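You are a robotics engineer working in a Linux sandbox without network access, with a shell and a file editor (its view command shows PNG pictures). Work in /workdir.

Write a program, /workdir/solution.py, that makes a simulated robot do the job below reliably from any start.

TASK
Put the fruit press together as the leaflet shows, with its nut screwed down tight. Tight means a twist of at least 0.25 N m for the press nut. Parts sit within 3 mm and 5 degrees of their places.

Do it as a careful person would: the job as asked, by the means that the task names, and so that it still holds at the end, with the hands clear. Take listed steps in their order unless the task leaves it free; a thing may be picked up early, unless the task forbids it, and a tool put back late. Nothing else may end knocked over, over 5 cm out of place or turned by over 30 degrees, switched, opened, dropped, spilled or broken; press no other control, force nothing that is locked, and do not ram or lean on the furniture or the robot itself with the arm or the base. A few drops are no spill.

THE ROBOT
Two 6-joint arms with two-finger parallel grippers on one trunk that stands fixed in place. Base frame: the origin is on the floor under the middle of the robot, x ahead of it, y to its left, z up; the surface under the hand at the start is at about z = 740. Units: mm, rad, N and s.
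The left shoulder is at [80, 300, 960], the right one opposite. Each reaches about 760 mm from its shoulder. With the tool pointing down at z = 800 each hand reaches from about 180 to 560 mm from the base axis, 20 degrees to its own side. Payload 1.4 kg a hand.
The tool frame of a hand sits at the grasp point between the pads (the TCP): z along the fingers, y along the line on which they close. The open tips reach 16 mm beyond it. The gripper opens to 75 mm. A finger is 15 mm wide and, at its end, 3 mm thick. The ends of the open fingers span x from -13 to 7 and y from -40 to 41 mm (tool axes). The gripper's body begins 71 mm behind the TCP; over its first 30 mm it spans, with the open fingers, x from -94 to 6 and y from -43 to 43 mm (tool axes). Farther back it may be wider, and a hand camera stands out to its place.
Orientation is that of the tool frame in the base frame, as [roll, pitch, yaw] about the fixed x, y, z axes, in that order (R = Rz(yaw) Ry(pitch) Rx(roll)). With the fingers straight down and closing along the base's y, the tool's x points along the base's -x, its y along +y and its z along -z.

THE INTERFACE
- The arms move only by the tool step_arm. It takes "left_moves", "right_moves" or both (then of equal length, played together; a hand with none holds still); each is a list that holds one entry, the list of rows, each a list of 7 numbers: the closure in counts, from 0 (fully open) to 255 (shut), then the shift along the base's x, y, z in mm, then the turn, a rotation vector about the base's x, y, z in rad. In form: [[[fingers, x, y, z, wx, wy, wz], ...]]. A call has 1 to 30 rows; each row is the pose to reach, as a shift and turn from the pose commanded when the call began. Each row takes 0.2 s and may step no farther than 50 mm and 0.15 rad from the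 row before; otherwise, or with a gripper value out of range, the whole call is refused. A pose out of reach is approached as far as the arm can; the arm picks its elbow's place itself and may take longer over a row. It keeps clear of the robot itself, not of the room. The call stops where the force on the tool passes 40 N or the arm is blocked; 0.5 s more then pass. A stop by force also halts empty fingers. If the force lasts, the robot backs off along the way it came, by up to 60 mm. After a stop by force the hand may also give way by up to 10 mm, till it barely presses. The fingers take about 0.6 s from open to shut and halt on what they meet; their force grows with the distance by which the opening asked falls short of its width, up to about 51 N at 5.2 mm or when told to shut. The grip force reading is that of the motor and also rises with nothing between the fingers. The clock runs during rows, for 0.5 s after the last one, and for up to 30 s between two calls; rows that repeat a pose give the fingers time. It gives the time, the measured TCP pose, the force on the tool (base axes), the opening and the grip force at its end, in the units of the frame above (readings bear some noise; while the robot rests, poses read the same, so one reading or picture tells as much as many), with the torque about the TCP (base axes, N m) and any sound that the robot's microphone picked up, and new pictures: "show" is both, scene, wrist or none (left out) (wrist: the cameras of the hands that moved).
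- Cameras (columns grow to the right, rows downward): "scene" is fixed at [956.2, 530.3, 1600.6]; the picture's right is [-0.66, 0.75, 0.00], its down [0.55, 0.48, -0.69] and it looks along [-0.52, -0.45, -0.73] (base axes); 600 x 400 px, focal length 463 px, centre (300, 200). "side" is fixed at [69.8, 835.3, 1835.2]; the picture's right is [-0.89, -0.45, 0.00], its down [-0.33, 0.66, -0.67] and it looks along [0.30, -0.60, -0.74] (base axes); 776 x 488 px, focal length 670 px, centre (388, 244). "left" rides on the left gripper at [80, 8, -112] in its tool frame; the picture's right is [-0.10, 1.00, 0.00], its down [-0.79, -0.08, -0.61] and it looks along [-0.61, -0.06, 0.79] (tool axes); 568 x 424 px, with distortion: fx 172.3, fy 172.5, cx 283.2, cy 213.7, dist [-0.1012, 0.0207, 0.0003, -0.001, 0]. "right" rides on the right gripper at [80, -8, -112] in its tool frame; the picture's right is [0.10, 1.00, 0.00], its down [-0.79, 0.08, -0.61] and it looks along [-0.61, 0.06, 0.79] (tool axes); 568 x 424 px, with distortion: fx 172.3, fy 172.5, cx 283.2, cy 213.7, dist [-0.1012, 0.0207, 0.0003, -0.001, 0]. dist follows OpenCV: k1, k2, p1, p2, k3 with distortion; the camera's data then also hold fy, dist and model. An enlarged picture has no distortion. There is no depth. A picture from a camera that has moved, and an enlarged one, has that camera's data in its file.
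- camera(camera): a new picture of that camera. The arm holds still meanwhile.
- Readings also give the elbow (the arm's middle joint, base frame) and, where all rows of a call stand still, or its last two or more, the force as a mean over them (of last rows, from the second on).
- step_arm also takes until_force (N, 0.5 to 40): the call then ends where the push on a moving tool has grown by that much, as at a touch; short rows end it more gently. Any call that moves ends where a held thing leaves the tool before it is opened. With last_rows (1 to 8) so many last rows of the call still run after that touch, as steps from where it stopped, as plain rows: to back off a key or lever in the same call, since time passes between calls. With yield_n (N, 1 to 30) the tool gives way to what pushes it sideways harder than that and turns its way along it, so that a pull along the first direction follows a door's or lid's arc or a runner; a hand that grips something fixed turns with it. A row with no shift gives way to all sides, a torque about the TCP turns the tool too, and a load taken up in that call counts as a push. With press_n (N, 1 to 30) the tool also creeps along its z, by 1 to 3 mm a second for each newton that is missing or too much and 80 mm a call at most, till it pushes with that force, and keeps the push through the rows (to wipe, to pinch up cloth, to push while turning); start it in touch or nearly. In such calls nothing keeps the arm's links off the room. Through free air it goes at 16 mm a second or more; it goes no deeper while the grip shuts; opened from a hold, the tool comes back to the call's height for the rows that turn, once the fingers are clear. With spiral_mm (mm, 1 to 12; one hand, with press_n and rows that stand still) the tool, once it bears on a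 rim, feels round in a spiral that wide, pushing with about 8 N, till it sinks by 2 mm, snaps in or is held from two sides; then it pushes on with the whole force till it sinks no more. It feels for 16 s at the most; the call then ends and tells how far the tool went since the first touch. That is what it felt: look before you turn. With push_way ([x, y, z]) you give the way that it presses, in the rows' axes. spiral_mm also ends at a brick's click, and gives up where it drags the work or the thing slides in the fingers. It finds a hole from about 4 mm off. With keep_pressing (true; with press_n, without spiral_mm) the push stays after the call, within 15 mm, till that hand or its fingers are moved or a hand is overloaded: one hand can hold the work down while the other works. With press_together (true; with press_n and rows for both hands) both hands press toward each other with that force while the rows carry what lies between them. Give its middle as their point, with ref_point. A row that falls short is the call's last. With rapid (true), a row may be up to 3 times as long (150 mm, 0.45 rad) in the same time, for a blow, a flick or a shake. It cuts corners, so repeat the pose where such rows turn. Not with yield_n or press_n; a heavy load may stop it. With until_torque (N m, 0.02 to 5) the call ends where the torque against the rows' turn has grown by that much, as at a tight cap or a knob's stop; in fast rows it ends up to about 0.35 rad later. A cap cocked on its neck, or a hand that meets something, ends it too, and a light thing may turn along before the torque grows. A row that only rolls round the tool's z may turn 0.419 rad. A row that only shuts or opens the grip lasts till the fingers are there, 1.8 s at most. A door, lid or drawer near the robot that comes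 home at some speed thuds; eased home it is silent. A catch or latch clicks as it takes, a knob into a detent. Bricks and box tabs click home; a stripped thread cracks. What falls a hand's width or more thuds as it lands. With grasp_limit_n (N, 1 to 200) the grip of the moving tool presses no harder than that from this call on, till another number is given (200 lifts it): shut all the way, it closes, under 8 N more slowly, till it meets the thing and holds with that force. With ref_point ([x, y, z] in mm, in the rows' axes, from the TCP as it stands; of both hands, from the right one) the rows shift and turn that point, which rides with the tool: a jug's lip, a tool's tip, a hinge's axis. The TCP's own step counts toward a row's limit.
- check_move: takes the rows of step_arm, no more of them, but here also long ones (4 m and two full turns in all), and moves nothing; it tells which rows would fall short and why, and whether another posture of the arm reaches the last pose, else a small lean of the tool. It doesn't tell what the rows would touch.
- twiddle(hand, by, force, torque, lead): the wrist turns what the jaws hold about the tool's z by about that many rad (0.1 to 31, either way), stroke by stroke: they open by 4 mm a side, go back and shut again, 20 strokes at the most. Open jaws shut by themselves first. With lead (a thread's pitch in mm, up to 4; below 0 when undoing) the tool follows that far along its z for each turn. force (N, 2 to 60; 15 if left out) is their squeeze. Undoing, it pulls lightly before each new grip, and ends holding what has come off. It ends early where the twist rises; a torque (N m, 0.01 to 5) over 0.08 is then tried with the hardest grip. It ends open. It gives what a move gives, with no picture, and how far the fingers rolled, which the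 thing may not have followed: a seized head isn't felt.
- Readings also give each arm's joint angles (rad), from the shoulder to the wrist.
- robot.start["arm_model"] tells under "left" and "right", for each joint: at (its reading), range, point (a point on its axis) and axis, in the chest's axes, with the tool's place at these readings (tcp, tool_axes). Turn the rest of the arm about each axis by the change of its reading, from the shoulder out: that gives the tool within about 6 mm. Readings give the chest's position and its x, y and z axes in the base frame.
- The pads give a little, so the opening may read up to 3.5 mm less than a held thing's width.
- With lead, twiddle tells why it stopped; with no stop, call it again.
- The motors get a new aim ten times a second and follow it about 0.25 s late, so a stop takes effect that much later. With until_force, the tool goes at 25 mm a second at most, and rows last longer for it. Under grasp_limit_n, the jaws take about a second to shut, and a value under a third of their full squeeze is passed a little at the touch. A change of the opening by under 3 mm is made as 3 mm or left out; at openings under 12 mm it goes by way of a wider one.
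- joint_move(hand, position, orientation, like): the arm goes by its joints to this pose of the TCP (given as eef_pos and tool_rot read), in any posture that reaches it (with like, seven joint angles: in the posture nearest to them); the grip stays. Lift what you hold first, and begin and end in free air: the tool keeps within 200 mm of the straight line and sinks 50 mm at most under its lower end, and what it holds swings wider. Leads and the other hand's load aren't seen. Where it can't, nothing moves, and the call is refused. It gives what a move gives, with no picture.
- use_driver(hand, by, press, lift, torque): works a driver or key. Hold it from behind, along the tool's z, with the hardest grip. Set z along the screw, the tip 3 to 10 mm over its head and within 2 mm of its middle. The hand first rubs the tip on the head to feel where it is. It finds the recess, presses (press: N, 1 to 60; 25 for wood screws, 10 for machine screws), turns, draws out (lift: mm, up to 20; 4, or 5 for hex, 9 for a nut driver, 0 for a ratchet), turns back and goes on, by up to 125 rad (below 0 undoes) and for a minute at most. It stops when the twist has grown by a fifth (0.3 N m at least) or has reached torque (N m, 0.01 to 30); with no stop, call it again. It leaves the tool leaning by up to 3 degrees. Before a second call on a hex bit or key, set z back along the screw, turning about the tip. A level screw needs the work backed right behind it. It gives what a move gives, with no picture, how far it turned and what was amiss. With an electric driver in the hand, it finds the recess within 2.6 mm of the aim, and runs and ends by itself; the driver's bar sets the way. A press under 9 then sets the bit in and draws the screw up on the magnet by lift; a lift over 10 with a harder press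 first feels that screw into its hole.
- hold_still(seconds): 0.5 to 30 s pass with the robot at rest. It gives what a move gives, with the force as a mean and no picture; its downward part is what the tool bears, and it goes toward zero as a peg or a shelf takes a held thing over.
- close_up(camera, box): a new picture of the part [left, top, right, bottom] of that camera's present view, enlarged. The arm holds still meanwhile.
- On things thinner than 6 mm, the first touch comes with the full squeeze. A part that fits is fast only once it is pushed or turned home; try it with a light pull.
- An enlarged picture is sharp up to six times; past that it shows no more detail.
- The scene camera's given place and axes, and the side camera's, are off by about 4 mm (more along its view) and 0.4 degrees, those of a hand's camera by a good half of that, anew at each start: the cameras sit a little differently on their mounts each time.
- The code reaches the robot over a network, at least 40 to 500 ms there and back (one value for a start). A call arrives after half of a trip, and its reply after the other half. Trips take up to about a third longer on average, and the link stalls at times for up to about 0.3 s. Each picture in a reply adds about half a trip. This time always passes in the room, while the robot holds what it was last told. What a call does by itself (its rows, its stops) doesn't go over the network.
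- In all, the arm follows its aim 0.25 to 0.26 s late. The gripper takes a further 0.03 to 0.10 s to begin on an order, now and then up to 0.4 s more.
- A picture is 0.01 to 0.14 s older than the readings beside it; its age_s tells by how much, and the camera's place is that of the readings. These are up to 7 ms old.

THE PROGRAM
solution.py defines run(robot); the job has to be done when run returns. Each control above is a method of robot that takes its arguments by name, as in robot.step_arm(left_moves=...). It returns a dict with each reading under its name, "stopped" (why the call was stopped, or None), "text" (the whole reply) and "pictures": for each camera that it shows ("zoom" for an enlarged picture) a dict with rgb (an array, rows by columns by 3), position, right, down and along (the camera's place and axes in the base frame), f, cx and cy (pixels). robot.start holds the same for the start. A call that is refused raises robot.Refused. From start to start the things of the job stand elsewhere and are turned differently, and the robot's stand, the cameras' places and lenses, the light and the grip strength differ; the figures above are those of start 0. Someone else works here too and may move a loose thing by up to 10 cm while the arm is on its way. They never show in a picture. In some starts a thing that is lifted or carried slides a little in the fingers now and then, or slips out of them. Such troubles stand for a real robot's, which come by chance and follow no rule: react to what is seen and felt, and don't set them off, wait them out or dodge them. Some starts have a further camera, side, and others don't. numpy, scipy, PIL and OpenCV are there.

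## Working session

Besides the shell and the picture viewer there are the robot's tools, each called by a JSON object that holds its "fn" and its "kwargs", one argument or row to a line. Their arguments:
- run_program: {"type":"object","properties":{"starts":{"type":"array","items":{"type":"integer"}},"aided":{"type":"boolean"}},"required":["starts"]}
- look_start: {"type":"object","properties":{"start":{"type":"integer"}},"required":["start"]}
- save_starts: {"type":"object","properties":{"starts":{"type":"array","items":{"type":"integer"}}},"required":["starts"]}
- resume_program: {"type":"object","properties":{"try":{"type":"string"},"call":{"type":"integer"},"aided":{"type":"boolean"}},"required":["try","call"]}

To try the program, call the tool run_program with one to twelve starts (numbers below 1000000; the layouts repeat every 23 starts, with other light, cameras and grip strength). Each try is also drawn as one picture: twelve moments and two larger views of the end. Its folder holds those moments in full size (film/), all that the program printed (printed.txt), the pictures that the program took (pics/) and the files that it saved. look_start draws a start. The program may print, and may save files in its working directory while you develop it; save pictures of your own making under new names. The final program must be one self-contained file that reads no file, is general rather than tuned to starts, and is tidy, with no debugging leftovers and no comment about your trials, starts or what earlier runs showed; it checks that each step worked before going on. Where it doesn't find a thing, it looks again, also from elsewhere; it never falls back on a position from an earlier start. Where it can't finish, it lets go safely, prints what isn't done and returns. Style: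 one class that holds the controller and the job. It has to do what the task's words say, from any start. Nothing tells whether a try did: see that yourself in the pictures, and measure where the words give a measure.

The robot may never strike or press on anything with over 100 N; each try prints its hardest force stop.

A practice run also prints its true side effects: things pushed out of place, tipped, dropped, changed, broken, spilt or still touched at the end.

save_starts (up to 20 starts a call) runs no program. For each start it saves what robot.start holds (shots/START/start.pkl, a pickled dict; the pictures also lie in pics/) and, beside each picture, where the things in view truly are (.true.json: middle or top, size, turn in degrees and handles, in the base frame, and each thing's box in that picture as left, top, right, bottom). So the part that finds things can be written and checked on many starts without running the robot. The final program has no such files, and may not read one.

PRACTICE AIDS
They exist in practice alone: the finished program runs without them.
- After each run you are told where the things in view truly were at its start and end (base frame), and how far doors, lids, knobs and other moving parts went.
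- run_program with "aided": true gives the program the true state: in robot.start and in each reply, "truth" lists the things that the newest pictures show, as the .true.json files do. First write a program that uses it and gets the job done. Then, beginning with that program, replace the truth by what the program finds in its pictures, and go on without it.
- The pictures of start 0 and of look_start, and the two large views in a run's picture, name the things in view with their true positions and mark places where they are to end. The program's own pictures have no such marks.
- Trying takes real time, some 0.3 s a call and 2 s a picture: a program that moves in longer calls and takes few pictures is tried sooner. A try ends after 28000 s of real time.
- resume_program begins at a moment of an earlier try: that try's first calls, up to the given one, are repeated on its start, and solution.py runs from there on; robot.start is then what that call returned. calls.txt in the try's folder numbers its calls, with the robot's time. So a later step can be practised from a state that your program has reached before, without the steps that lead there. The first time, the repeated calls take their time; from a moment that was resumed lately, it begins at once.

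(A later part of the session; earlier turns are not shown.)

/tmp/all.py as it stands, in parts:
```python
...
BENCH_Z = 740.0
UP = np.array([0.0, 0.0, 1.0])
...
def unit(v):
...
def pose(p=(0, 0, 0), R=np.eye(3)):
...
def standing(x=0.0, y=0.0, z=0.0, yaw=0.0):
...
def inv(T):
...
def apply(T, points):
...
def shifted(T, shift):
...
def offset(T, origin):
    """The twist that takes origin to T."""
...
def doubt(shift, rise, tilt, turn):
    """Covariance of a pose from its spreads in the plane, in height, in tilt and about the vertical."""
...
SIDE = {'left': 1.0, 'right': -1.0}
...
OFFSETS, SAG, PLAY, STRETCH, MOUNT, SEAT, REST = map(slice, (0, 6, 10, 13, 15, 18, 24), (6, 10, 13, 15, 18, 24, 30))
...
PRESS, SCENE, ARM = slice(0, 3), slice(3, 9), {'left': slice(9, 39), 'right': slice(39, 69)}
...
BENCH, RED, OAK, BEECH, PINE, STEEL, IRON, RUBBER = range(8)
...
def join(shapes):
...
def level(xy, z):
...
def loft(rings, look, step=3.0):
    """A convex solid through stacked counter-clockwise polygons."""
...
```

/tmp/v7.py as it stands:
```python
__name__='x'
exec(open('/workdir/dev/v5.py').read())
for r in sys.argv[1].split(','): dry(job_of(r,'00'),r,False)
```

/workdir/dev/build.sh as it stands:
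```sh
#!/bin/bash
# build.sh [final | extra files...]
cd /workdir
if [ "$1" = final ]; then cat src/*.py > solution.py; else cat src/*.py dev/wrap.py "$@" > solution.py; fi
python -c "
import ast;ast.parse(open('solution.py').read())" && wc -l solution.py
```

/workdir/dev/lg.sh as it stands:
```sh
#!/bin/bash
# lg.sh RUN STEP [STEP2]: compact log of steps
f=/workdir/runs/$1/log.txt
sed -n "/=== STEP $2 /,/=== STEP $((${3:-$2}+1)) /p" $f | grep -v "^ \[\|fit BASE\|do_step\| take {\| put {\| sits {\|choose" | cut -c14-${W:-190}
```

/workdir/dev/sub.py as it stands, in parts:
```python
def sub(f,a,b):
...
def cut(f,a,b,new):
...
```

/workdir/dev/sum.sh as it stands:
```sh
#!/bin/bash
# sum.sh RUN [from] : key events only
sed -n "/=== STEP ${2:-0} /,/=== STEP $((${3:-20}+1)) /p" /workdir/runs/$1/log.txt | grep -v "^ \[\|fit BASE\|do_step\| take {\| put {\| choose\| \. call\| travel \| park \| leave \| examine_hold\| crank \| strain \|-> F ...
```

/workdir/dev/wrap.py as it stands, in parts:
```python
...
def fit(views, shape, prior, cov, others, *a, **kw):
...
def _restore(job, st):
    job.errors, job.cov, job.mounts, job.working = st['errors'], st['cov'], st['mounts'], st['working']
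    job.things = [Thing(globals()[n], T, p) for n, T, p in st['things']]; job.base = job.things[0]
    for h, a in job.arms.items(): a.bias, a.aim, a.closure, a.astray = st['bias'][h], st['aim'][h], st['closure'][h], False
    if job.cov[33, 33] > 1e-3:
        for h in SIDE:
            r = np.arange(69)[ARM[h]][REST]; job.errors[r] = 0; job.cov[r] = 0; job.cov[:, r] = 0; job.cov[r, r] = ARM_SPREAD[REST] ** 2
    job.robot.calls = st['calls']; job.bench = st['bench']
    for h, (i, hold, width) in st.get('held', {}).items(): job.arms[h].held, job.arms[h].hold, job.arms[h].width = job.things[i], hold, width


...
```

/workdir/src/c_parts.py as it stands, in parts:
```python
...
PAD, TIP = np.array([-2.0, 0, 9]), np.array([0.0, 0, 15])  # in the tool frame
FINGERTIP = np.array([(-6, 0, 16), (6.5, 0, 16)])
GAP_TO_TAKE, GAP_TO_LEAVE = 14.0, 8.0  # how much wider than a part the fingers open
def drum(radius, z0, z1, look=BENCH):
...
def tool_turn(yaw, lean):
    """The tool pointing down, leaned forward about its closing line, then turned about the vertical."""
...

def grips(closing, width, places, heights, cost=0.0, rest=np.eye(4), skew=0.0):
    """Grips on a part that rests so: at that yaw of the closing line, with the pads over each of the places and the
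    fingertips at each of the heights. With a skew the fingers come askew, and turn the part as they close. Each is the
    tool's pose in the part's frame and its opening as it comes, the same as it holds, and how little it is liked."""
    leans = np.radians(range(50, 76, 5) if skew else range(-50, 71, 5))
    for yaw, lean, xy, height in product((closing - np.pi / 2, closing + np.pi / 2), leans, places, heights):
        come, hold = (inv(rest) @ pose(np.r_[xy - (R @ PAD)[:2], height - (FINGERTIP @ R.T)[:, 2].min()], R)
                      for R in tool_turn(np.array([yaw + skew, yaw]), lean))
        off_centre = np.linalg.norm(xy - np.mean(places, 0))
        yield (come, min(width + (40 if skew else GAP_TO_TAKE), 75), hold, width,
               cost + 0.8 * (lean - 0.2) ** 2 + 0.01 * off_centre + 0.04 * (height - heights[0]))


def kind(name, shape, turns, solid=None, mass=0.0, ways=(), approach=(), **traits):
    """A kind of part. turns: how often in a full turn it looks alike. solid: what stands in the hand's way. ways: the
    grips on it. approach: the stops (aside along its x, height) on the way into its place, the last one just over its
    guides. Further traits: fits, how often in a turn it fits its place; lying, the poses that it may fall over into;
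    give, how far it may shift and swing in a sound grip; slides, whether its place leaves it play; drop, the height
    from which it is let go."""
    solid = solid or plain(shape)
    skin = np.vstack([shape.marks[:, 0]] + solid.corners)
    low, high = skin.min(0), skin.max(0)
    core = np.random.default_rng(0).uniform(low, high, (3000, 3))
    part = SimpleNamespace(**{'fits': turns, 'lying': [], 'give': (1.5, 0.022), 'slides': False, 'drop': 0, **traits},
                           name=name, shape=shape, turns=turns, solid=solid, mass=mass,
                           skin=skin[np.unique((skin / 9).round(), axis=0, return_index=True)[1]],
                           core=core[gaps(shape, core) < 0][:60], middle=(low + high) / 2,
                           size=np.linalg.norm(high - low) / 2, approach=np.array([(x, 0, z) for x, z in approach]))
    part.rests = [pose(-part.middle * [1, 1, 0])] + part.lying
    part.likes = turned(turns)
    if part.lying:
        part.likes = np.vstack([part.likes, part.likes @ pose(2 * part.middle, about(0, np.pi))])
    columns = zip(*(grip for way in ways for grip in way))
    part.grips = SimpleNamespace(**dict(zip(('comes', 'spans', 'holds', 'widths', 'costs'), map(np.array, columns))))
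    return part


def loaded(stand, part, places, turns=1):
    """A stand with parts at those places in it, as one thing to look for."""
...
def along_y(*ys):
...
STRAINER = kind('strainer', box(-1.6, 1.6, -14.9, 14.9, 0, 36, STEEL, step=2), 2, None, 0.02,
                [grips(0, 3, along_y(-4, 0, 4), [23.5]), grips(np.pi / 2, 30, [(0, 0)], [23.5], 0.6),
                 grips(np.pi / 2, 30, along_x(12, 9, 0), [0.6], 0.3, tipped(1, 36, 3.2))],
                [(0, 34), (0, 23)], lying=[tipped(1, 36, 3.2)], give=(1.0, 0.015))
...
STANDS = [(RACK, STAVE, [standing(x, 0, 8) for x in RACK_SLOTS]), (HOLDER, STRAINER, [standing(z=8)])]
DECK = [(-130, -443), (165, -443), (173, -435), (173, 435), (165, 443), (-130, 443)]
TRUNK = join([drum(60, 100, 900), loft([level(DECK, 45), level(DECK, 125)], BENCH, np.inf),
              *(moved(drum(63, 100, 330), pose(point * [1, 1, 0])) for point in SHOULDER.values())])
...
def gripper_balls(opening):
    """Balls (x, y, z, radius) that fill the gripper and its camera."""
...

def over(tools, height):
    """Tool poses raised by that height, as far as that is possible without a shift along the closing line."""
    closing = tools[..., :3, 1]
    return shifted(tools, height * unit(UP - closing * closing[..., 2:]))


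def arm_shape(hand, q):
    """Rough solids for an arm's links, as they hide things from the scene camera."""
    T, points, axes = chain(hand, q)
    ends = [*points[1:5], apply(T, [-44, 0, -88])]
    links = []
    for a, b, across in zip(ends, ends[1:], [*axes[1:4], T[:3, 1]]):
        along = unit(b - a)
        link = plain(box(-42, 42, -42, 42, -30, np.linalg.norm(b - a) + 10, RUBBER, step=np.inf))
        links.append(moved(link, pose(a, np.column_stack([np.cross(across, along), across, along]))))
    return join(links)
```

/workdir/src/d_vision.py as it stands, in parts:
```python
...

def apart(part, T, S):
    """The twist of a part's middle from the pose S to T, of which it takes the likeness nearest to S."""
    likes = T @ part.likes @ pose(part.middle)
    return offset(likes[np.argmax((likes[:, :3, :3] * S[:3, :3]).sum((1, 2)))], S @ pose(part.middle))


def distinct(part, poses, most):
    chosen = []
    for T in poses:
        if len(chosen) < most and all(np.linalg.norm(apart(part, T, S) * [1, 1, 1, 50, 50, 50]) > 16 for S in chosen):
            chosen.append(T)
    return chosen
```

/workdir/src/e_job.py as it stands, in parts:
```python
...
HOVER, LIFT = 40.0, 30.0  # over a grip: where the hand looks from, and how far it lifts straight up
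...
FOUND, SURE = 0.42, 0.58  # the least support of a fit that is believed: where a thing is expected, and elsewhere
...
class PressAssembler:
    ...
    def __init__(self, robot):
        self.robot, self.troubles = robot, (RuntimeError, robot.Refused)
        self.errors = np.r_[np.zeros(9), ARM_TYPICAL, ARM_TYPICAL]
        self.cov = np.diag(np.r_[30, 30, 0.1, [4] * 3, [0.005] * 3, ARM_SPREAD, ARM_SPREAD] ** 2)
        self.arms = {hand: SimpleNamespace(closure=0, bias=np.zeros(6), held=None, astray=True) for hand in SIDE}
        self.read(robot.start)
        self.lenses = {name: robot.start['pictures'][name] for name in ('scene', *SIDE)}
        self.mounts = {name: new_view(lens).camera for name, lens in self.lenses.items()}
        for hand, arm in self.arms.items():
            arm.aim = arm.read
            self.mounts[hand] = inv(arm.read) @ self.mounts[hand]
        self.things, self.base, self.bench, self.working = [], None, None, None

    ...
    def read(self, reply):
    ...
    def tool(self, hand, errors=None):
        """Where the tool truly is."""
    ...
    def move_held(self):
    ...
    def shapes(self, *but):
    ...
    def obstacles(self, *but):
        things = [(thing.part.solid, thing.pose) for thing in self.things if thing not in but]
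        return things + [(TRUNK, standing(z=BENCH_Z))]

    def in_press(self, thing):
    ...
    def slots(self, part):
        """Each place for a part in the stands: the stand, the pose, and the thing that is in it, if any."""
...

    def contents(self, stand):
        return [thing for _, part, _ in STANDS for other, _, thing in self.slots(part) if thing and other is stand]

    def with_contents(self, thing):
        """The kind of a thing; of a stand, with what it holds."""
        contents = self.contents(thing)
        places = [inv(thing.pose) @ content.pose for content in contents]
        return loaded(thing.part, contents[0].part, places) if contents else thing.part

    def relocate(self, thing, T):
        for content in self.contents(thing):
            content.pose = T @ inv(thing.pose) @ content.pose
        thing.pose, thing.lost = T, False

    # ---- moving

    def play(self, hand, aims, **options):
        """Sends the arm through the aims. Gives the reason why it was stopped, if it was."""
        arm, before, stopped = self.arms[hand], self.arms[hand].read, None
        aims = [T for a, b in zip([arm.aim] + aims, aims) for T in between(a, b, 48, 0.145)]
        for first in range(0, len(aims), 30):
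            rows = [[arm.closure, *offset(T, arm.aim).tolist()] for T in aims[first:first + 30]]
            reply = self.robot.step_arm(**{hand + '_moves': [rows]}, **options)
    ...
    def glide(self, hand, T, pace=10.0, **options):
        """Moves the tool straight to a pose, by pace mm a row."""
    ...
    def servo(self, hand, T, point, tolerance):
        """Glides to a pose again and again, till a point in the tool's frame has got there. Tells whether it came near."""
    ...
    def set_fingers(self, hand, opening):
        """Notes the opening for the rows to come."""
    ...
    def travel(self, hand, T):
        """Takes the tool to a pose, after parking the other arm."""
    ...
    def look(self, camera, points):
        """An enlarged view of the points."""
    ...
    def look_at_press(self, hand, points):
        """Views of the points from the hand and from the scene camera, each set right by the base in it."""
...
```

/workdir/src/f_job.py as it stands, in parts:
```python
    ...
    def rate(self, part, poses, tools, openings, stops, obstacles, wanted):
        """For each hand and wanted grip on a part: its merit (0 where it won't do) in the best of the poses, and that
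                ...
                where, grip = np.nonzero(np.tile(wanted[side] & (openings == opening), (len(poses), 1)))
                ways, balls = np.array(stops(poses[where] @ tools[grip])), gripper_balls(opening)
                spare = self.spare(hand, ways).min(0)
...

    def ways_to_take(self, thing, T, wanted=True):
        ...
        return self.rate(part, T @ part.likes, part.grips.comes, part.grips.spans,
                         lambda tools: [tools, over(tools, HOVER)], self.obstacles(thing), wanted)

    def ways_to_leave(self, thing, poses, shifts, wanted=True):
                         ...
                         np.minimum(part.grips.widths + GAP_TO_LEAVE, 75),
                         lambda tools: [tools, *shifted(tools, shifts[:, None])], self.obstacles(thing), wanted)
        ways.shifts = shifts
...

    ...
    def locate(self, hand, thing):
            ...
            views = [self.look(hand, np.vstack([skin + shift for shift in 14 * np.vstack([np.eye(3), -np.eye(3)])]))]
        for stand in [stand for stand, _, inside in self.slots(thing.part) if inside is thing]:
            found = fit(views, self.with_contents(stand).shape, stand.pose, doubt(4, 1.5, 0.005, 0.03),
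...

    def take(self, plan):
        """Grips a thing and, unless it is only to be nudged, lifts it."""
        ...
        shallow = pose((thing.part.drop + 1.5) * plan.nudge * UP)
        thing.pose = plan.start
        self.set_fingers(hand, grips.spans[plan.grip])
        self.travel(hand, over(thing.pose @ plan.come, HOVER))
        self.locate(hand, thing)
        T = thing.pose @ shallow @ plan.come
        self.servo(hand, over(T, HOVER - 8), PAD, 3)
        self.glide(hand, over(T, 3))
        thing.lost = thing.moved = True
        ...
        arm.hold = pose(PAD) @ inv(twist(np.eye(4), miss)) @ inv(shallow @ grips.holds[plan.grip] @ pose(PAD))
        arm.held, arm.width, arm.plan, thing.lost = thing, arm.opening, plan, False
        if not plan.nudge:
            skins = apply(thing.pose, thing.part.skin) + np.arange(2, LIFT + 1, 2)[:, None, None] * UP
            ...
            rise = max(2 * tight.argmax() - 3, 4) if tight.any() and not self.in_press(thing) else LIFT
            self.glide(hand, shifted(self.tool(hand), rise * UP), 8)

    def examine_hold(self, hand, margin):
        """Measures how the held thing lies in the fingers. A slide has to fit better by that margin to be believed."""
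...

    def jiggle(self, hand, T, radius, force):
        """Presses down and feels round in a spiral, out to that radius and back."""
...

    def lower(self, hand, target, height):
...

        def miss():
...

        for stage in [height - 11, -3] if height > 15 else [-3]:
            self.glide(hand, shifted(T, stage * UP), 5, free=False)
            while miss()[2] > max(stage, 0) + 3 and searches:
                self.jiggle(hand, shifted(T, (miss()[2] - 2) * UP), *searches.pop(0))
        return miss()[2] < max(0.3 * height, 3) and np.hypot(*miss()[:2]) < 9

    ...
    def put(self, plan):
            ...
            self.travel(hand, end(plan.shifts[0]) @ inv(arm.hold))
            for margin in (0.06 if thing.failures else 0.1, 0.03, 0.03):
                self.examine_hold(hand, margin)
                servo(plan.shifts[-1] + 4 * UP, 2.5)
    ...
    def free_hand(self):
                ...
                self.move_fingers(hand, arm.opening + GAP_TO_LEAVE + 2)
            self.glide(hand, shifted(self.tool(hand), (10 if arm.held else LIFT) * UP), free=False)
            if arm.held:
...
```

```bash
cd /workdir; cat > /tmp/ed.py <<'E'
exec(open('/workdir/dev/sub.py').read())
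C='src/c_parts.py'; E_='src/e_job.py'; F='src/f_job.py'; D='src/d_vision.py'
sub(C,"DECK = [(-130, -443), (165, -443), (173, -435), (173, 435), (165, 443), (-130, 443)]\nTRUNK = join([drum(60, 100, 900), loft([level(DECK, 45), level(DECK, 125)], BENCH, np.inf),",
"DECK = [(-130, -440), (163, -440), (170, -433), (170, 433), (163, 440), (-130, 440)]\nTRUNK = join([drum(60, 100, 900), loft([level(DECK, 48), level(DECK, 122)], BENCH, np.inf),")
cut(C,"def grips(closing","def kind(",'''def grips(closing, width, places, heights, cost=0.0, rest=np.eye(4), skew=0.0, axial=False):
    """Grips on a part that rests so: at that yaw of the closing line, with the pads over each of the places and the
    fingertips at each of the heights. With a skew the fingers come askew, and turn the part as they close; if axial,
    they come along their length instead of straight down. Each grip is the tool's pose in the part's frame and its
    opening as it comes, the same as it holds, how little it is liked, and whether it is axial."""
    leans = np.radians(range(50, 76, 5) if skew else range(-50, 71, 5))
    for yaw, lean, xy, height in product((closing - np.pi / 2, closing + np.pi / 2), leans, places, heights):
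        come, hold = (inv(rest) @ pose(np.r_[xy - (R @ PAD)[:2], height - (FINGERTIP @ R.T)[:, 2].min()], R)
                      for R in tool_turn(np.array([yaw + skew, yaw]), lean))
        off_centre = np.linalg.norm(xy - np.mean(places, 0))
        yield (come, min(width + (40 if skew else GAP_TO_TAKE), 75), hold, width,
               cost + 0.8 * (lean - 0.2) ** 2 + 0.01 * off_centre + 0.04 * (height - heights[0]), axial)


''')
sub(C,"""    part.grips = SimpleNamespace(**dict(zip(('comes', 'spans', 'holds', 'widths', 'costs'), map(np.array, columns))))""",
"""    names = 'comes', 'spans', 'holds', 'widths', 'costs', 'axial'
    part.grips = SimpleNamespace(**dict(zip(names, map(np.array, columns))))""")
sub(C,"grips(np.pi / 2, 30, [(0, 0)], [23.5], 0.6),\n","grips(0, 3, along_y(-12, 12), [23.5], 0.6, axial=True),\n")
cut(C,"def over(tools","def arm_shape",'''def over(tools, height, axial=False):
    """Tool poses drawn back by that height: upward, though not along the closing line, or else along the fingers."""
    closing = tools[..., :3, 1]
    way = np.where(np.expand_dims(axial, -1), -tools[..., :3, 2], UP - closing * closing[..., 2:])
    return shifted(tools, height * unit(way))


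''')
sub(E_,"        return things + [(TRUNK, standing(z=BENCH_Z))]","        shift = np.mean([self.errors[ARM[hand]][MOUNT] for hand in SIDE], 0)\n        return things + [(TRUNK, pose(shift + BENCH_Z * UP))]")
sub(E_,"SimpleNamespace(closure=0, bias=np.zeros(6), held=None, astray=True) for hand in SIDE}","SimpleNamespace(closure=0, bias=np.zeros(6), held=None, astray=True, axial=False)\n                     for hand in SIDE}")
cut(E_,"    def contents(self","    # ---- moving",'''    def contents(self, stand):
        """What a stand holds: each thing, and its place in the stand."""
        return {thing: inv(stand.pose) @ likeness(part, T, thing.pose)
                for _, part, _ in STANDS for other, T, thing in self.slots(part) if thing and other is stand}

    def with_contents(self, thing):
        """The kind of a thing; of a stand, with what it holds."""
        contents = self.contents(thing)
        return loaded(thing.part, next(iter(contents)).part, contents.values()) if contents else thing.part

    def relocate(self, thing, T):
        for content, place in self.contents(thing).items():
            content.pose = T @ (inv(thing.pose) @ content.pose if content.moved else place)
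        thing.pose, thing.lost = T, False

''')
cut(D,"def apart(","def distinct",'''def likeness(part, T, S):
    """Of the poses in which a part looks as it does at T, the one nearest to S."""
    likes = T @ part.likes
    return likes[np.argmax((likes[:, :3, :3] * S[:3, :3]).sum((1, 2)))]


def apart(part, T, S):
    """The twist of a part's middle from the pose S to T, or to its likeness."""
    return offset(likeness(part, T, S) @ pose(part.middle), S @ pose(part.middle))


''')
sub(F,"ways, balls = np.array(stops(poses[where] @ tools[grip])), gripper_balls(opening)","ways, balls = np.array(stops(poses[where] @ tools[grip], grip)), gripper_balls(opening)")
sub(F,"lambda tools: [tools, over(tools, HOVER)], self.obstacles(thing), wanted)","lambda tools, grip: [over(tools, height, part.grips.axial[grip]) for height in (0, 20, HOVER)],\n                         self.obstacles(thing), wanted)")
sub(F,"lambda tools: [tools, *shifted(tools, shifts[:, None])]","lambda tools, _: [tools, *shifted(tools, shifts[:, None])]")
cut(F,"        for stand in [stand for stand, _, inside in self.slots(thing.part) if inside is thing]:","    def take(self",'''        needed = FOUND
        for stand in [stand for stand, _, inside in self.slots(thing.part) if inside is thing]:
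            found = fit(views, self.with_contents(stand).shape, stand.pose, doubt(4, 1.5, 0.005, 0.03),
                        self.shapes(stand, *self.contents(stand)))
            if found.support < 0.85 * FOUND:
                stand.lost = True
                raise RuntimeError(f'the {stand.part.name} is not where it was')
            self.relocate(stand, found.pose)
            spread, needed = (doubt(1.5, 0.3, 0.015, 0.03), 0.25) if thing.moved else (doubt(0.3, 0.3, 0.004, 0.01), 0)
        found = fit(views, thing.part.shape, thing.pose, spread, self.shapes(thing))
        if found.support < needed and found.count > 15:
            thing.lost = True
            raise RuntimeError(f'the {thing.part.name} is not where it was')
        thing.pose = found.pose

''')
sub(F,"""        thing.pose = plan.start
        self.set_fingers(hand, grips.spans[plan.grip])
        self.travel(hand, over(thing.pose @ plan.come, HOVER))
""","""        thing.pose, arm.axial = plan.start, grips.axial[plan.grip]
        self.set_fingers(hand, grips.spans[plan.grip])
        self.travel(hand, over(thing.pose @ plan.come, HOVER, arm.axial))
""")
sub(F,"""        self.servo(hand, over(T, HOVER - 8), PAD, 3)
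        self.glide(hand, over(T, 3))""","""        self.servo(hand, over(T, HOVER - 8, arm.axial), PAD, 3)
        self.glide(hand, over(T, 3, arm.axial))""")
sub(F,"        arm.held, arm.width, arm.plan, thing.lost = thing, arm.opening, plan, False\n","        arm.held, arm.first_hold, arm.width, arm.plan, thing.lost = thing, arm.hold, arm.opening, plan, False\n")
sub(F,"            self.glide(hand, shifted(self.tool(hand), rise * UP), 8)\n","            self.glide(hand, over(self.tool(hand), rise, arm.axial), 8)\n        arm.axial = False\n")
cut(F,"    def examine_hold(","    def jiggle(",'''    def examine_hold(self, hand, wary):
        """Measures how the held thing lies in the fingers. If wary, it believes only in a slide that is plain to see."""
        arm, thing = self.arms[hand], self.arms[hand].held
        points = apply(thing.pose, thing.part.skin)
        views = self.look_at_press(hand, points) if self.in_press(thing) else [self.look(hand, points)]
        T, lever = self.tool(hand), np.eye(6)
        lever[:3, 3:] = np.cross(arm.first_hold[:3, 3] - PAD, np.eye(3))
        arm.hold, best = arm.first_hold, FOUND
        for slide, swing in (thing.part.give, (3.5, 0.07), (8, 0.2)):
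            spread = np.kron(np.eye(2), T[:3, :3]) @ lever * [slide, 0.5, slide, 0.008, swing, 0.015]
            found = fit(views, thing.part.shape, T @ arm.first_hold, spread @ spread.T, self.shapes(thing))
            if found.support > best:
                arm.hold = inv(T) @ found.pose
            best = max(best, found.support + (0.1 if wary else 0.02), SURE * wary)
        self.move_held()

''')
sub(F,"""        for stage in [height - 11, -3] if height > 15 else [-3]:
            self.glide(hand, shifted(T, stage * UP), 5, free=False)
            while miss()[2] > max(stage, 0) + 3 and searches:
                self.jiggle(hand, shifted(T, (miss()[2] - 2) * UP), *searches.pop(0))
        return miss()[2] < max(0.3 * height, 3) and np.hypot(*miss()[:2]) < 9""",
"""        home = max(0.25 * height, 3)
        for stage in [height - 11, -3] if height > 15 else [-3]:
            self.glide(hand, shifted(T, stage * UP), 5, free=False)
            while miss()[2] > max(stage + 3, home) and searches:
                self.jiggle(hand, shifted(T, (miss()[2] - 2) * UP), *searches.pop(0))
        return miss()[2] < home + 1 and np.hypot(*miss()[:2]) < 9""")
sub(F,"""            for margin in (0.06 if thing.failures else 0.1, 0.03, 0.03):
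                self.examine_hold(hand, margin)""","""            for wary in (True, False, True):
                self.examine_hold(hand, wary)""")
sub(F,"            self.glide(hand, shifted(self.tool(hand), (10 if arm.held else LIFT) * UP), free=False)","            self.glide(hand, over(self.tool(hand), 10 if arm.held else LIFT, arm.axial), free=False)")
E
python /tmp/ed.py; sed -i 's/job.arms\[h\].held, job.arms\[h\].hold, job.arms\[h\].width = job.things\[i\], hold, width/job.arms[h].held, job.arms[h].hold, job.arms[h].first_hold, job.arms[h].width = job.things[i], hold, hold, width/' dev/wrap.py; python dev/v8.py | grep -A2 strainer; python /tmp/v7.py 021_start11
```

```text
021_start11 strainer [157.6 443.2 748.0 y29.3 t0.0] take [2.67 0.  ] leave [3.45 0.  ]
   w 3 [(-30, 2.1, 2.8), (-25, 2.7, 2.9), (-20, 2.6, 3.0), (-15, 2.5, 3.0)]
   w 30 []
021_start5 strainer [199.5 422.0 748.0 y40.3 t0.0] take [3.89 0.  ] leave [3.45 0.  ]
   w 3 [(-50, 2.7, 2.5), (-45, 3.6, 2.6), (-40, 3.7, 2.5), (-35, 3.7, 2.9), (-30, 3.8, 3.3), (-25, 3.8, 3.3), (-20, 3.9, 3.3), (-15, 3.9, 3.4), (-10, 3.6, 3.4), (-5, 3.0, 3.0)]
   w 30 []
021_start11 str:l2.8/-25/3 hal:l4.1/5/24 hal:l2.7/-25/7 blo:l3.9/30/24 blo*:l3.0/65/24 blo:l3.8/55/24 sta:l4.1/10/10 sta:l4.1/10/10 sta:l4.1/25/10 sta:l4.1/25/10 sta:l4.1/10/10 sta:l4.0/45/10 sta:l3.9/10/10 sta:l2.7/70/10 sta:l3.2/60/33 sta:l3.2/65/33 hoo:l4.0/10/14 col:l4.1/10/36 nut:l4.1/5/34
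```

```bash
cd /workdir; dev/build.sh
```

```text
1990 solution.py
```

{"fn": "run_program", "kwargs": {
  "starts": [11,2,6],
  "aided": true
}}

```text
start 11: the program ran to its end; ended at 328 s after 177 calls; force stops 0; side effects: none; picture: runs/023_start11/film.png
truly, at the start (base frame, mm): oak stave middle [174.0, 610.0, 798.0], turned -39.0 degrees; oak stave middle [207.0, 584.0, 798.0], turned -39.0 degrees; oak stave middle [240.0, 558.0, 798.0], turned -39.0 degrees; oak stave middle [273.0, 531.0, 798.0], turned -39.0 degrees; oak stave middle [305.0, 505.0, 798.0], turned -39.0 degrees; oak stave middle [578.0, 187.0, 798.0], turned -42.0 degrees; oak stave middle [609.0, 158.0, 798.0], turned -42.0 degrees; oak stave middle [640.0, 130.0, 798.0], turned -42.0 degrees; oak stave middle [671.0, 102.0, 798.0], turned -42.0 degrees; oak stave middle [702.0, 74.0, 798.0], turned -42.0 degrees; steel hoop middle [335.0, 726.0, 751.0], turned -13.0 degrees; half plate middle [447.0, 206.0, 761.0], turned -25.0 degrees; press block middle [579.0, 311.0, 773.0], turned -15.0 degrees; half plate middle [536.0, 68.0, 761.0], turned -55.0 degrees; press block middle [730.0, 236.0, 773.0], turned -12.0 degrees; thrust collar middle [271.0, 380.0, 748.0], turned -61.0 degrees
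truly, at the end (base frame, mm): oak stave middle [174.0, 610.0, 798.0], turned -39.0 degrees; oak stave middle [207.0, 584.0, 798.0], turned -39.0 degrees; oak stave middle [240.0, 558.0, 798.0], turned -39.0 degrees; oak stave middle [273.0, 531.0, 798.0], turned -39.0 degrees; oak stave middle [305.0, 505.0, 798.0], turned -39.0 degrees; oak stave middle [578.0, 187.0, 798.0], turned -42.0 degrees; oak stave middle [609.0, 158.0, 798.0], turned -42.0 degrees; oak stave middle [640.0, 130.0, 798.0], turned -42.0 degrees; oak stave middle [671.0, 102.0, 798.0], turned -42.0 degrees; oak stave middle [702.0, 74.0, 798.0], turned -42.0 degrees; steel hoop middle [335.0, 726.0, 751.0], turned -13.0 degrees; half plate middle [460.0, 389.0, 806.0], turned -45.0 degrees; press block middle [421.0, 386.0, 840.0], turned -45.0 degrees; half plate middle [419.0, 347.0, 806.0], turned 135.0 degrees; press block middle [680.0, 243.0, 752.0], turned 12.0 degrees; thrust collar middle [271.0, 380.0, 748.0], turned -61.0 degrees
the fingers do not get around the block; trying again
the fingers missed the block; trying again
no hand can bring the block to its place; trying again
no hand can bring the block to its place; trying again
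no hand can bring the block to its place; trying again
no hand can bring the block to its place; trying again
no hand can bring the block to its place. Not done: block, stave, hoop, collar, nut

start 2: the program ran to its end; ended at 1107 s after 657 calls; force stops 0; side effects: none; picture: runs/023_start2/film.png
truly, at the start (base frame, mm): oak stave middle [538.0, 317.0, 798.0], turned -93.0 degrees; oak stave middle [536.0, 275.0, 798.0], turned -93.0 degrees; oak stave middle [534.0, 233.0, 798.0], turned -93.0 degrees; oak stave middle [531.0, 191.0, 798.0], turned -93.0 degrees; oak stave middle [529.0, 149.0, 798.0], turned -93.0 degrees; oak stave middle [548.0, -187.0, 798.0], turned -89.0 degrees; oak stave middle [549.0, -229.0, 798.0], turned -89.0 degrees; oak stave middle [550.0, -271.0, 798.0], turned -89.0 degrees; oak stave middle [550.0, -313.0, 798.0], turned -89.0 degrees; oak stave middle [551.0, -355.0, 798.0], turned -89.0 degrees; steel hoop middle [675.0, 291.0, 751.0], turned -92.0 degrees; half plate middle [451.0, -121.0, 761.0], turned -63.0 degrees; press block middle [749.0, -194.0, 773.0], turned -101.0 degrees; half plate middle [458.0, -288.0, 761.0], turned -108.0 degrees; press block middle [652.0, -320.0, 773.0], turned -112.0 degrees; thrust collar middle [457.0, 53.0, 748.0], turned -85.0 degrees
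truly, at the end (base frame, mm): oak stave middle [506.0, -21.0, 835.0], turned -162.0 degrees; oak stave middle [531.0, -55.0, 835.0], turned -126.0 degrees; oak stave middle [570.0, 67.0, 835.0], turned -90.0 degrees; oak stave middle [634.0, 20.0, 835.0], turned -162.0 degrees; oak stave middle [610.0, 54.0, 835.0], turned -126.0 degrees; oak stave middle [531.0, 54.0, 835.0], turned -54.0 degrees; oak stave middle [506.0, 21.0, 835.0], turned -18.0 degrees; oak stave middle [570.0, -67.0, 835.0], turned -90.0 degrees; oak stave middle [634.0, -21.0, 835.0], turned -18.0 degrees; oak stave middle [610.0, -54.0, 835.0], turned -54.0 degrees; steel hoop middle [570.0, 0.0, 876.0], turned -95.0 degrees; half plate middle [601.0, 1.0, 806.0], turned -89.0 degrees; press block middle [571.0, -25.0, 840.0], turned -88.0 degrees; half plate middle [541.0, -1.0, 806.0], turned 90.0 degrees; press block middle [571.0, 25.0, 840.0], turned -88.0 degrees; thrust collar middle [569.0, -1.0, 881.0], turned -115.0 degrees
the half plate slipped out of the fingers; trying again
the press is put together and its nut is tight

start 6: the program ran to its end; ended at 1104 s after 697 calls; force stops 0; side effects: none; picture: runs/023_start6/film.png
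truly, at the start (base frame, mm): oak stave middle [530.0, 333.0, 798.0], turned -80.0 degrees; oak stave middle [537.0, 292.0, 798.0], turned -80.0 degrees; oak stave middle [545.0, 250.0, 798.0], turned -80.0 degrees; oak stave middle [552.0, 209.0, 798.0], turned -80.0 degrees; oak stave middle [560.0, 168.0, 798.0], turned -80.0 degrees; oak stave middle [532.0, -274.0, 798.0], turned -88.0 degrees; oak stave middle [533.0, -316.0, 798.0], turned -88.0 degrees; oak stave middle [534.0, -358.0, 798.0], turned -88.0 degrees; oak stave middle [536.0, -400.0, 798.0], turned -88.0 degrees; oak stave middle [537.0, -442.0, 798.0], turned -88.0 degrees; steel hoop middle [759.0, 242.0, 751.0], turned -102.0 degrees; half plate middle [433.0, -249.0, 761.0], turned -98.0 degrees; press block middle [694.0, -257.0, 773.0], turned -84.0 degrees; half plate middle [428.0, -384.0, 761.0], turned -86.0 degrees; press block middle [696.0, -350.0, 773.0], turned -85.0 degrees; thrust collar middle [443.0, 75.0, 748.0], turned -101.0 degrees
truly, at the end (base frame, mm): oak stave middle [506.0, -71.0, 835.0], turned -162.0 degrees; oak stave middle [609.0, 4.0, 835.0], turned -126.0 degrees; oak stave middle [531.0, -104.0, 835.0], turned -126.0 degrees; oak stave middle [570.0, 16.0, 835.0], turned -90.0 degrees; oak stave middle [506.0, -29.0, 835.0], turned -18.0 degrees; oak stave middle [531.0, 4.0, 835.0], turned -54.0 degrees; oak stave middle [570.0, -117.0, 835.0], turned -90.0 degrees; oak stave middle [633.0, -70.0, 835.0], turned -18.0 degrees; oak stave middle [633.0, -30.0, 835.0], turned 18.0 degrees; oak stave middle [610.0, -104.0, 835.0], turned -54.0 degrees; steel hoop middle [569.0, -52.0, 877.0], turned -123.0 degrees; half plate middle [600.0, -50.0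, 806.0], turned -90.0 degrees; press block middle [570.0, -75.0, 840.0], turned -90.0 degrees; half plate middle [541.0, -51.0, 806.0], turned 91.0 degrees; press block middle [571.0, -24.0, 840.0], turned -89.0 degrees; thrust collar middle [571.0, -51.0, 881.0], turned -71.0 degrees
the right arm was stopped: stopped in row 3 (right hand): the arm was blocked (hand on something outside); the commanded pose is now the measured one; trying again
the right arm was stopped: stopped in row 3 (right hand): the arm was blocked (hand on something outside); the commanded pose is now the measured one; trying again
the press is put together and its nut is tight
```

```bash
cd /workdir; W=200 dev/lg.sh 023_start11 4 | grep -v "fit BLOCK.*sup 0.[0-4]" | head -90
```

```text
 === STEP 4 after call 131
   relay {block left merit 0.00 w24/38 lean -50 pad [  0. -34.  50.] [731.3 235.9 740.0 y-11.4 t0.0] -> [-0.0 -25.5 67.0 y-90.0 t0.0]} ways ways
    -> {block left merit 2.96 w24/64 lean 65 pad [  0. -33.  59.] [731.3 235.9 740.0 y-11.4 t0.0] -> [88.7 -275.8 0.0 y14.9 t0.0] RELAY}
   -> {block left merit 2.96 w24/64 lean 65 pad [  0. -33.  59.] [731.3 235.9 740.0 y-11.4 t0.0] -> [88.7 -275.8 0.0 y14.9 t0.0] RELAY}
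   travel left [719.8 211.1 840.7 y123.6 t115.0]
    . call 132 l 27 miss [2.11 0.63 1.77] F [-5.1 -0.4 -0.4] open 64.3
   fit BLOCK (v41) sup 0.76 n 141 [0.9 -0.2 -0.6 | -0.1 0.2 -1.4] [732.2 235.7 739.4 y-12.8 t0.2] TRUE-EST [-2.32  0.23  0.64] yaw -12.0 tilt 0
   . call 134 l 2 miss [-0.34  1.01 -4.59] F [-7.7 -0.5  0.8] open 64.3
   . call 135 l 3 miss [2.52 1.07 3.47] F [1.  0.2 0.8] open 64.3
   . call 136 l 1 miss [2.41 0.25 6.38] F [-0.7  0.   1.5] open 64.3
   . call 137 l 1 miss [ 2.94 -1.06  5.27] F [-6.2 -0.7  2. ] open 64.3
   . call 138 l 1 miss [3.78 1.29 5.57] F [ 0.8 -0.5  1.6] open 64.3
   . call 139 l 1 miss [3.76 0.25 6.65] F [ 7.6 -0.2 -0.7] open 64.3
   . call 140 l 1 miss [3.21 2.11 4.23] F [-5.1 -0.2  2.5] open 64.5
   . call 141 l 1 miss [1.49 0.62 4.76] F [-4.9 -0.2  2. ] open 64.3
   TROUBLE the fingers do not get around the block
  free_hand
   ROBOT step_arm None ['left hand out of reach, approached as far as the arm can: row 1 (row 1: the arm is stretched; short by 0.0 mm and 0.07 rad)']
   . call 143 l 3 miss [ -7.36  -2.56 -21.  ] F [ 6.2  0.3 -1.7] open 74.4
  hunt block[732.2 235.7 739.4 y-12.8 t0.2] [0.0 -25.5 67.0 y-90.0 t0.0]
   travel left [622.7 171.9 969.6 y-153.4 t137.0]
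    . call 145 l 17 miss [-0.11 -1.4   1.18] F [ 4.  -1.3  1.6] open 74.4
   travel left [627.3 306.3 969.6 y142.4 t137.0]
    . call 147 l 14 miss [ 1.49  2.39 -0.35] F [3.7 0.9 0.2] open 74.4
   make_out block[732.2 235.7 739.4 y-12.8 t0.2] (v42 v43 v44) <(2464, 3)> ([732.2 235.7 739.4 y-12.8 t0.2] [456.4 349.7 807.0 y-44.9 t0.0])
    fit BLOCK (v42 v43 v44) sup 0.81 n 447 [-0.3 0.5 0.5 | 0.5 -1.0 1.2] [731.9 236.2 739.9 y-11.6 t1.0] TRUE-EST [-1.42  0.05  0.09] yaw -12.0 tilt 0
    fit BLOCK (v42 v43 v44) sup 0.81 n 447 [-0.1 -1.3 -0.1 | 0.4 -0.9 3.4] [731.9 236.2 739.9 y168.4 t1.0] TRUE-EST [-1.42  0.04  0.08] yaw -12.0 tilt 0
    fit BLOCK (v42 v43 v44) sup 0.81 n 447 [-7.2 5.7 -0.1 | 0.2 -1.0 18.2] [732.0 236.1 739.9 y168.2 t1.0] TRUE-EST [-1.44  0.07  0.09] yaw -12.0 tilt 0
    fit BLOCK (v42 v43 v44) sup 0.81 n 447 [6.9 -8.3 -0.0 | 0.3 -0.9 18.2] [731.9 236.3 740.0 y168.2 t1.0] TRUE-EST [-1.37 -0.    0.04] yaw -12.0 tilt 0
    fit BLOCK (v42 v43 v44) sup 0.80 n 447 [-7.0 -1.2 -0.2 | 0.8 -0.9 -26.2] [732.1 236.3 739.8 y-11.2 t1.2] TRUE-EST [-1.5   0.06  0.17] yaw -12.0 tilt 0
    fit BLOCK (v42 v43 v44) sup 0.81 n 447 [-8.2 6.6 -4.1 | 1.9 15.8 5.8] [732.1 236.2 740.0 y-11.6 t1.2] TRUE-EST [-1.45  0.06  0.04] yaw -12.0 tilt 0
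    -> True
   relay {block left merit 1.56 w24/64 lean 55 pad [ 0. 33. 59.] [731.9 236.2 739.9 y168.4 t1.0] -> [-0.0 -25.5 67.0 y90.0 t0.0]} ways ways
    -> {block left merit 3.08 w24/64 lean 65 pad [ 0. 33. 59.] [731.9 236.2 739.9 y168.4 t1.0] -> [88.8 -275.8 0.0 y-165.1 t0.0] RELAY}
   -> {block left merit 3.08 w24/64 lean 65 pad [ 0. 33. 59.] [731.9 236.2 739.9 y168.4 t1.0] -> [88.8 -275.8 0.0 y-165.1 t0.0] RELAY}
   travel left [718.8 210.6 840.2 y121.2 t114.9]
    . call 150 l 10 miss [ 1.15 -0.07 -3.04] F [ 5.8  0.4 -0.4] open 64.3
   fit BLOCK (v45) sup 0.75 n 148 [0.8 -0.7 0.5 | -0.7 0.8 -1.2] [732.7 235.5 740.5 y167.2 t0.2] TRUE-EST [-2.69  0.34 -0.47] yaw -12.0 tilt 0
   . call 152 l 4 miss [-0.12 -1.49  3.07] F [-6.6 -0.5  0.6] open 64.3
   . call 153 l 1 miss [ 1.53 -0.87  4.97] F [-0.2 -0.5  1.6] open 64.3
   . call 154 l 1 miss [ 1.82 -0.81  4.47] F [-4.5 -0.4  1.2] open 64.3
   . call 155 l 1 miss [ 1.49 -0.52  4.6 ] F [-3.2 -0.9  1.5] open 64.3
   . call 156 l 1 miss [ 1.82 -1.45  4.06] F [-2.8  1.   2.4] open 64.3
   . call 157 l 1 miss [ 2.78 -0.26  3.36] F [-8.4 -1.4  3.4] open 64.3
   . call 158 l 1 miss [ 1.96 -0.82  5.39] F [-3.9 -0.4  1.9] open 64.3
   TROUBLE the fingers missed the block
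  free_hand
   . call 161 l 4 miss [-1.34 -0.52 -5.36] F [-1.6 -0.8  0. ] open 9.9
  hunt block[732.7 235.5 740.5 y167.2 t0.2] [0.0 -25.5 67.0 y-90.0 t0.0]
   travel left [623.1 171.8 969.6 y-153.4 t137.0]
    . call 162 l 17 miss [-0.83 -1.83 -1.9 ] F [ 7.  -2.7  1.2] open 75.0
   travel left [627.7 306.2 969.6 y142.4 t137.0]
    . call 164 l 14 miss [ 0.58  1.87 -0.67] F [2.7 0.3 0.8] open 75.0
   make_out block[732.7 235.5 740.5 y167.2 t0.2] (v46 v47 v48) <(2466, 3)> ([732.7 235.5 740.5 y167.2 t0.2] [456.4 349.7 807.0 y-44.9 t0.0])
    fit BLOCK (v46 v47 v48) sup 0.77 n 465 [-1.8 0.4 -0.5 | 0.0 -0.7 -2.9] [648.9 236.3 751.5 y1.9 t89.3] TRUE-EST [-1.13 -0.21  0.06] yaw 12.0 tilt 90
    fit BLOCK (v46 v47 v48) sup 0.77 n 465 [-4.9 3.2 -19.3 | 5.4 -19.0 -2.2] [648.8 236.3 751.7 y-3.2 t89.4] TRUE-EST [-1.07 -0.19 -0.02] yaw 12.0 tilt 90
    fit BLOCK (v46 v47 v48) sup 0.77 n 465 [-1.1 -11.5 -9.8 | 13.1 -11.7 6.6] [648.8 236.4 751.6 y173.9 t89.3] TRUE-EST [-1.09 -0.21  0.  ] yaw 12.0 tilt 90
    fit BLOCK (v46 v47 v48) sup 0.77 n 465 [7.7 6.0 0.6 | -6.4 -25.7 -5.9] [713.4 250.1 752.3 y-176.9 t90.7] TRUE-EST [-1.1  -0.2   0.05] yaw 12.0 tilt 90
    -> True
   relay {block left merit 0.00 w24/38 lean -50 pad [  0. -34.  50.] [648.9 236.3 751.5 y1.9 t89.3] -> [-0.0 -25.5 67.0 y-90.0 t0.0]} ways ways
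    -> {block left merit 0.00 w24/38 lean -50 pad [  0. -34.  50.] [648.9 236.3 751.5 y1.9 t89.3] -> [-0.0 -25.5 67.0 y-90.0 t0.0]}
   relay {block left merit 0.00 w24/38 lean -50 pad [  0. -34.  50.] [648.9 236.3 751.5 y1.9 t89.3] -> [107.9 -235.2 0.0 y164.9 t0.0] RELAY} ways ways
    -> {block left merit 0.00 w24/38 lean -50 pad [  0. -34.  50.] [648.9 236.3 751.5 y1.9 t89.3] -> [107.9 -235.2 0.0 y164.9 t0.0] RELAY}
   TROUBLE no hand can bring the block to its place
  free_hand
   . call 168 l 4 miss [ 0.39 -0.32 -1.76] F [-5.8 -0.2 -2.2] open 75.0
   relay {block left merit 0.00 w24/38 lean -50 pad [  0. -34.  50.] [648.9 236.3 751.5 y1.9 t89.3] -> [-0.0 -25.5 67.0 y-90.0 t0.0]} ways ways
    -> {block left merit 0.00 w24/38 lean -50 pad [  0. -34.  50.] [648.9 236.3 751.5 y1.9 t89.3] -> [-0.0 -25.5 67.0 y-90.0 t0.0]}
   relay {block left merit 0.00 w24/38 lean -50 pad [  0. -34.  50.] [648.9 236.3 751.5 y1.9 t89.3] -> [107.9 -235.2 0.0 y164.9 t0.0] RELAY} ways ways
    -> {block left merit 0.00 w24/38 lean -50 pad [  0. -34.  50.] [648.9 236.3 751.5 y1.9 t89.3] -> [107.9 -235.2 0.0 y164.9 t0.0] RELAY}
   TROUBLE no hand can bring the block to its place
  free_hand
   . call 170 l 4 miss [-3.05  0.37 -5.8 ] F [3.5 0.5 1. ] open 75.0
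   relay {block left merit 0.00 w24/38 lean -50 pad [  0. -34.  50.] [648.9 236.3 751.5 y1.9 t89.3] -> [-0.0 -25.5 67.0 y-90.0 t0.0]} ways ways
    -> {block left merit 0.00 w24/38 lean -50 pad [  0. -34.  50.] [648.9 236.3 751.5 y1.9 t89.3] -> [-0.0 -25.5 67.0 y-90.0 t0.0]}
   relay {block left merit 0.00 w24/38 lean -50 pad [  0. -34.  50.] [648.9 236.3 751.5 y1.9 t89.3] -> [107.9 -235.2 0.0 y164.9 t0.0] RELAY} ways ways
    -> {block left merit 0.00 w24/38 lean -50 pad [  0. -34.  50.] [648.9 236.3 751.5 y1.9 t89.3] -> [107.9 -235.2 0.0 y164.9 t0.0] RELAY}
   TROUBLE no hand can bring the block to its place
  free_hand
   . call 172 l 3 miss [ -1.59  -1.43 -17.3 ] F [-0.5  0.  -1.6] open 75.0
   relay {block left merit 0.00 w24/38 lean -50 pad [  0. -34.  50.] [648.9 236.3 751.5 y1.9 t89.3] -> [-0.0 -25.5 67.0 y-90.0 t0.0]} ways ways
    -> {block left merit 0.00 w24/38 lean -50 pad [  0. -34.  50.] [648.9 236.3 751.5 y1.9 t89.3] -> [-0.0 -25.5 67.0 y-90.0 t0.0]}
   relay {block left merit 0.00 w24/38 lean -50 pad [  0. -34.  50.] [648.9 236.3 751.5 y1.9 t89.3] -> [107.9 -235.2 0.0 y164.9 t0.0] RELAY} ways ways
    -> {block left merit 0.00 w24/38 lean -50 pad [  0. -34.  50.] [648.9 236.3 751.5 y1.9 t89.3] -> [107.9 -235.2 0.0 y164.9 t0.0] RELAY}
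   TROUBLE no hand can bring the block to its place
  free_hand
   . call 174 l 4 miss [ -1.8    0.25 -16.55] F [3.8 0.8 1.4] open 75.0
   relay {block left merit 0.00 w24/38 lean -50 pad [  0. -34.  50.] [648.9 236.3 751.5 y1.9 t89.3] -> [-0.0 -25.5 67.0 y-90.0 t0.0]} ways ways
    -> {block left merit 0.00 w24/38 lean -50 pad [  0. -34.  50.] [648.9 236.3 751.5 y1.9 t89.3] -> [-0.0 -25.5 67.0 y-90.0 t0.0]}
   relay {block left merit 0.00 w24/38 lean -50 pad [  0. -34.  50.] [648.9 236.3 751.5 y1.9 t89.3] -> [107.9 -235.2 0.0 y164.9 t0.0] RELAY} ways ways
```

```bash
cd /workdir; grep -n "TROUBLE\|=== STEP" runs/023_start6/log.txt | grep -B1 TROUBLE | cut -c1-80; grep -n -B12 -A12 "TROUBLE" runs/023_start6/log.txt | grep -v "fit BASE" | cut -c1-7,20-200 | head -70
```

```text
854: 852.3  1295  === STEP 17 after call 537
1046:1053.9  1595      TROUBLE the right arm was stopped: stopped in row 3 (righ
1073:1066.9  1614      TROUBLE the right arm was stopped: stopped in row 3 (righ
1034-10  fit NUT (v143 v144) sup 0.72 n 319 [-0.2 -0.3 -0.6 | -0.0 0.4 -4.6] [565.3 -47.2 889.6 y40.4 t0.4] 
1035-10  crank right nut[565.3 -47.2 889.6 y40.4 t0.4] 0.75
1036-10   travel right [547.5 -101.8 954.2 y-121.9 t137.0]
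1037-10    . call 652 r 14 miss [ 0.69 -0.67 -2.16] F [-2.  -0.1 -0.7] open 0.0
1038-10   . call 653 r 3 miss [-0.1  -0.19  0.86] F [ 0.8 -0.4  1. ] open 0.0
1039-10   . call 654 r 3 miss [ 3.01 -4.88 -1.36] F [3.2 0.5 1.1] open 0.0
1040-10   . call 655 r 3 miss [ 0.77 -4.96 -0.64] F [ 2.1 -1.3 -1.5] open 0.0
1041-10   . call 656 r 3 miss [-0.27 -3.61 -2.18] F [-2.8 -2.5 -0.2] open 0.0
1042-10   . call 657 r 3 miss [-16.27  -7.15  -2.38] F [-8.1 -5.8  2.7] open 0.0
1043-10   strain right nut[565.3 -47.2 889.6 y40.4 t0.4] 0.75
1044-10    ROBOT step_arm stopped in row 3 (right hand): the arm was blocked (hand on something outside); the commanded pose is now the measured one ['stops so far: 1', 'stopped in row 3 (
1045-10    . call 658 r 2 miss [-0.6  -7.35 -5.58] F [-0.3  0.   0.5] open 0.0
1046:10    TROUBLE the right arm was stopped: stopped in row 3 (right hand): the arm was blocked (hand on something outside); the commanded pose is now the measured one
1047-10 free_hand
1048-10  ROBOT joint_move None ['stops so far: 1']
1049-10  ROBOT step_arm None ['stops so far: 1']
1050-10  ROBOT step_arm None ['stops so far: 1']
1051-10  . call 661 r 3 miss [-0.74  0.11 -2.71] F [-2.  -1.9 -1.1] open 9.9
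1052-10 tighten nut[565.3 -47.2 889.6 y40.4 t0.4]
1053-10  choose_crank nut[565.3 -47.2 889.6 y40.4 t0.4]
1054-10   -> (right 0.75)
1055-10  travel right [534.9 -8.5 967.2 y-153.4 t137.0]
1056-10   ROBOT step_arm None ['stops so far: 1']
1057-10   . call 662 r 2 miss [ 0.66 -0.97 -1.87] F [-0.2  0.2 -1.1] open 9.9
1058-10  ROBOT step_arm None ['stops so far: 1']
--
1061-10  fit NUT (v145 v146) sup 0.68 n 304 [0.4 -0.4 -1.2 | -0.8 -0.1 2.4] [566.0 -47.2 888.4 y99.9 t0.8] 
1062-10  crank right nut[566.0 -47.2 888.4 y99.9 t0.8] 0.75
1063-10   travel right [523.4 -18.0 953.0 y-147.2 t137.0]
1064-10    ROBOT step_arm None ['stops so far: 1']
1065-10    . call 666 r 5 miss [ 0.1   0.21 -0.59] F [-1.7  0.  -0.8] open 0.0
1066-10   ROBOT step_arm None ['stops so far: 1']
1067-10   . call 667 r 4 miss [-0.91 -0.1   0.22] F [1.1 0.2 1.3] open 0.0
1068-10   ROBOT step_arm None ['stops so far: 1']
1069-10   . call 668 r 3 miss [-13.91  -4.68  -2.87] F [-8.6 -4.3  2.9] open 0.0
1070-10   strain right nut[566.0 -47.2 888.4 y99.9 t0.8] 0.75
1071-10    ROBOT step_arm stopped in row 3 (right hand): the arm was blocked (hand on something outside); the commanded pose is now the measured one ['stops so far: 2', 'stopped in row 3 (
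1072-10    . call 669 r 2 miss [-2.68 -3.78 -5.13] F [ 1.  -0.4  0.2] open 0.0
1073:10    TROUBLE the right arm was stopped: stopped in row 3 (right hand): the arm was blocked (hand on something outside); the commanded pose is now the measured one
1074-10 free_hand
1075-10  ROBOT joint_move None ['stops so far: 2']
1076-10  ROBOT step_arm None ['stops so far: 2']
1077-10  ROBOT step_arm None ['stops so far: 2']
1078-10  . call 672 r 4 miss [-0.73  0.83 -1.37] F [ 0.3 -0.3 -1.8] open 9.9
1079-10 tighten nut[566.0 -47.2 888.4 y99.9 t0.8]
1080-10  choose_crank nut[566.0 -47.2 888.4 y99.9 t0.8]
1081-10   -> (right 0.75)
1082-10  travel right [534.9 -8.5 966.0 y-153.4 t137.0]
1083-10   ROBOT step_arm None ['stops so far: 2']
1084-10   . call 673 r 2 miss [-0.59  1.6  -2.1 ] F [-0.2  0.8 -1.4] open 9.9
1085-10  ROBOT step_arm None ['stops so far: 2']
```

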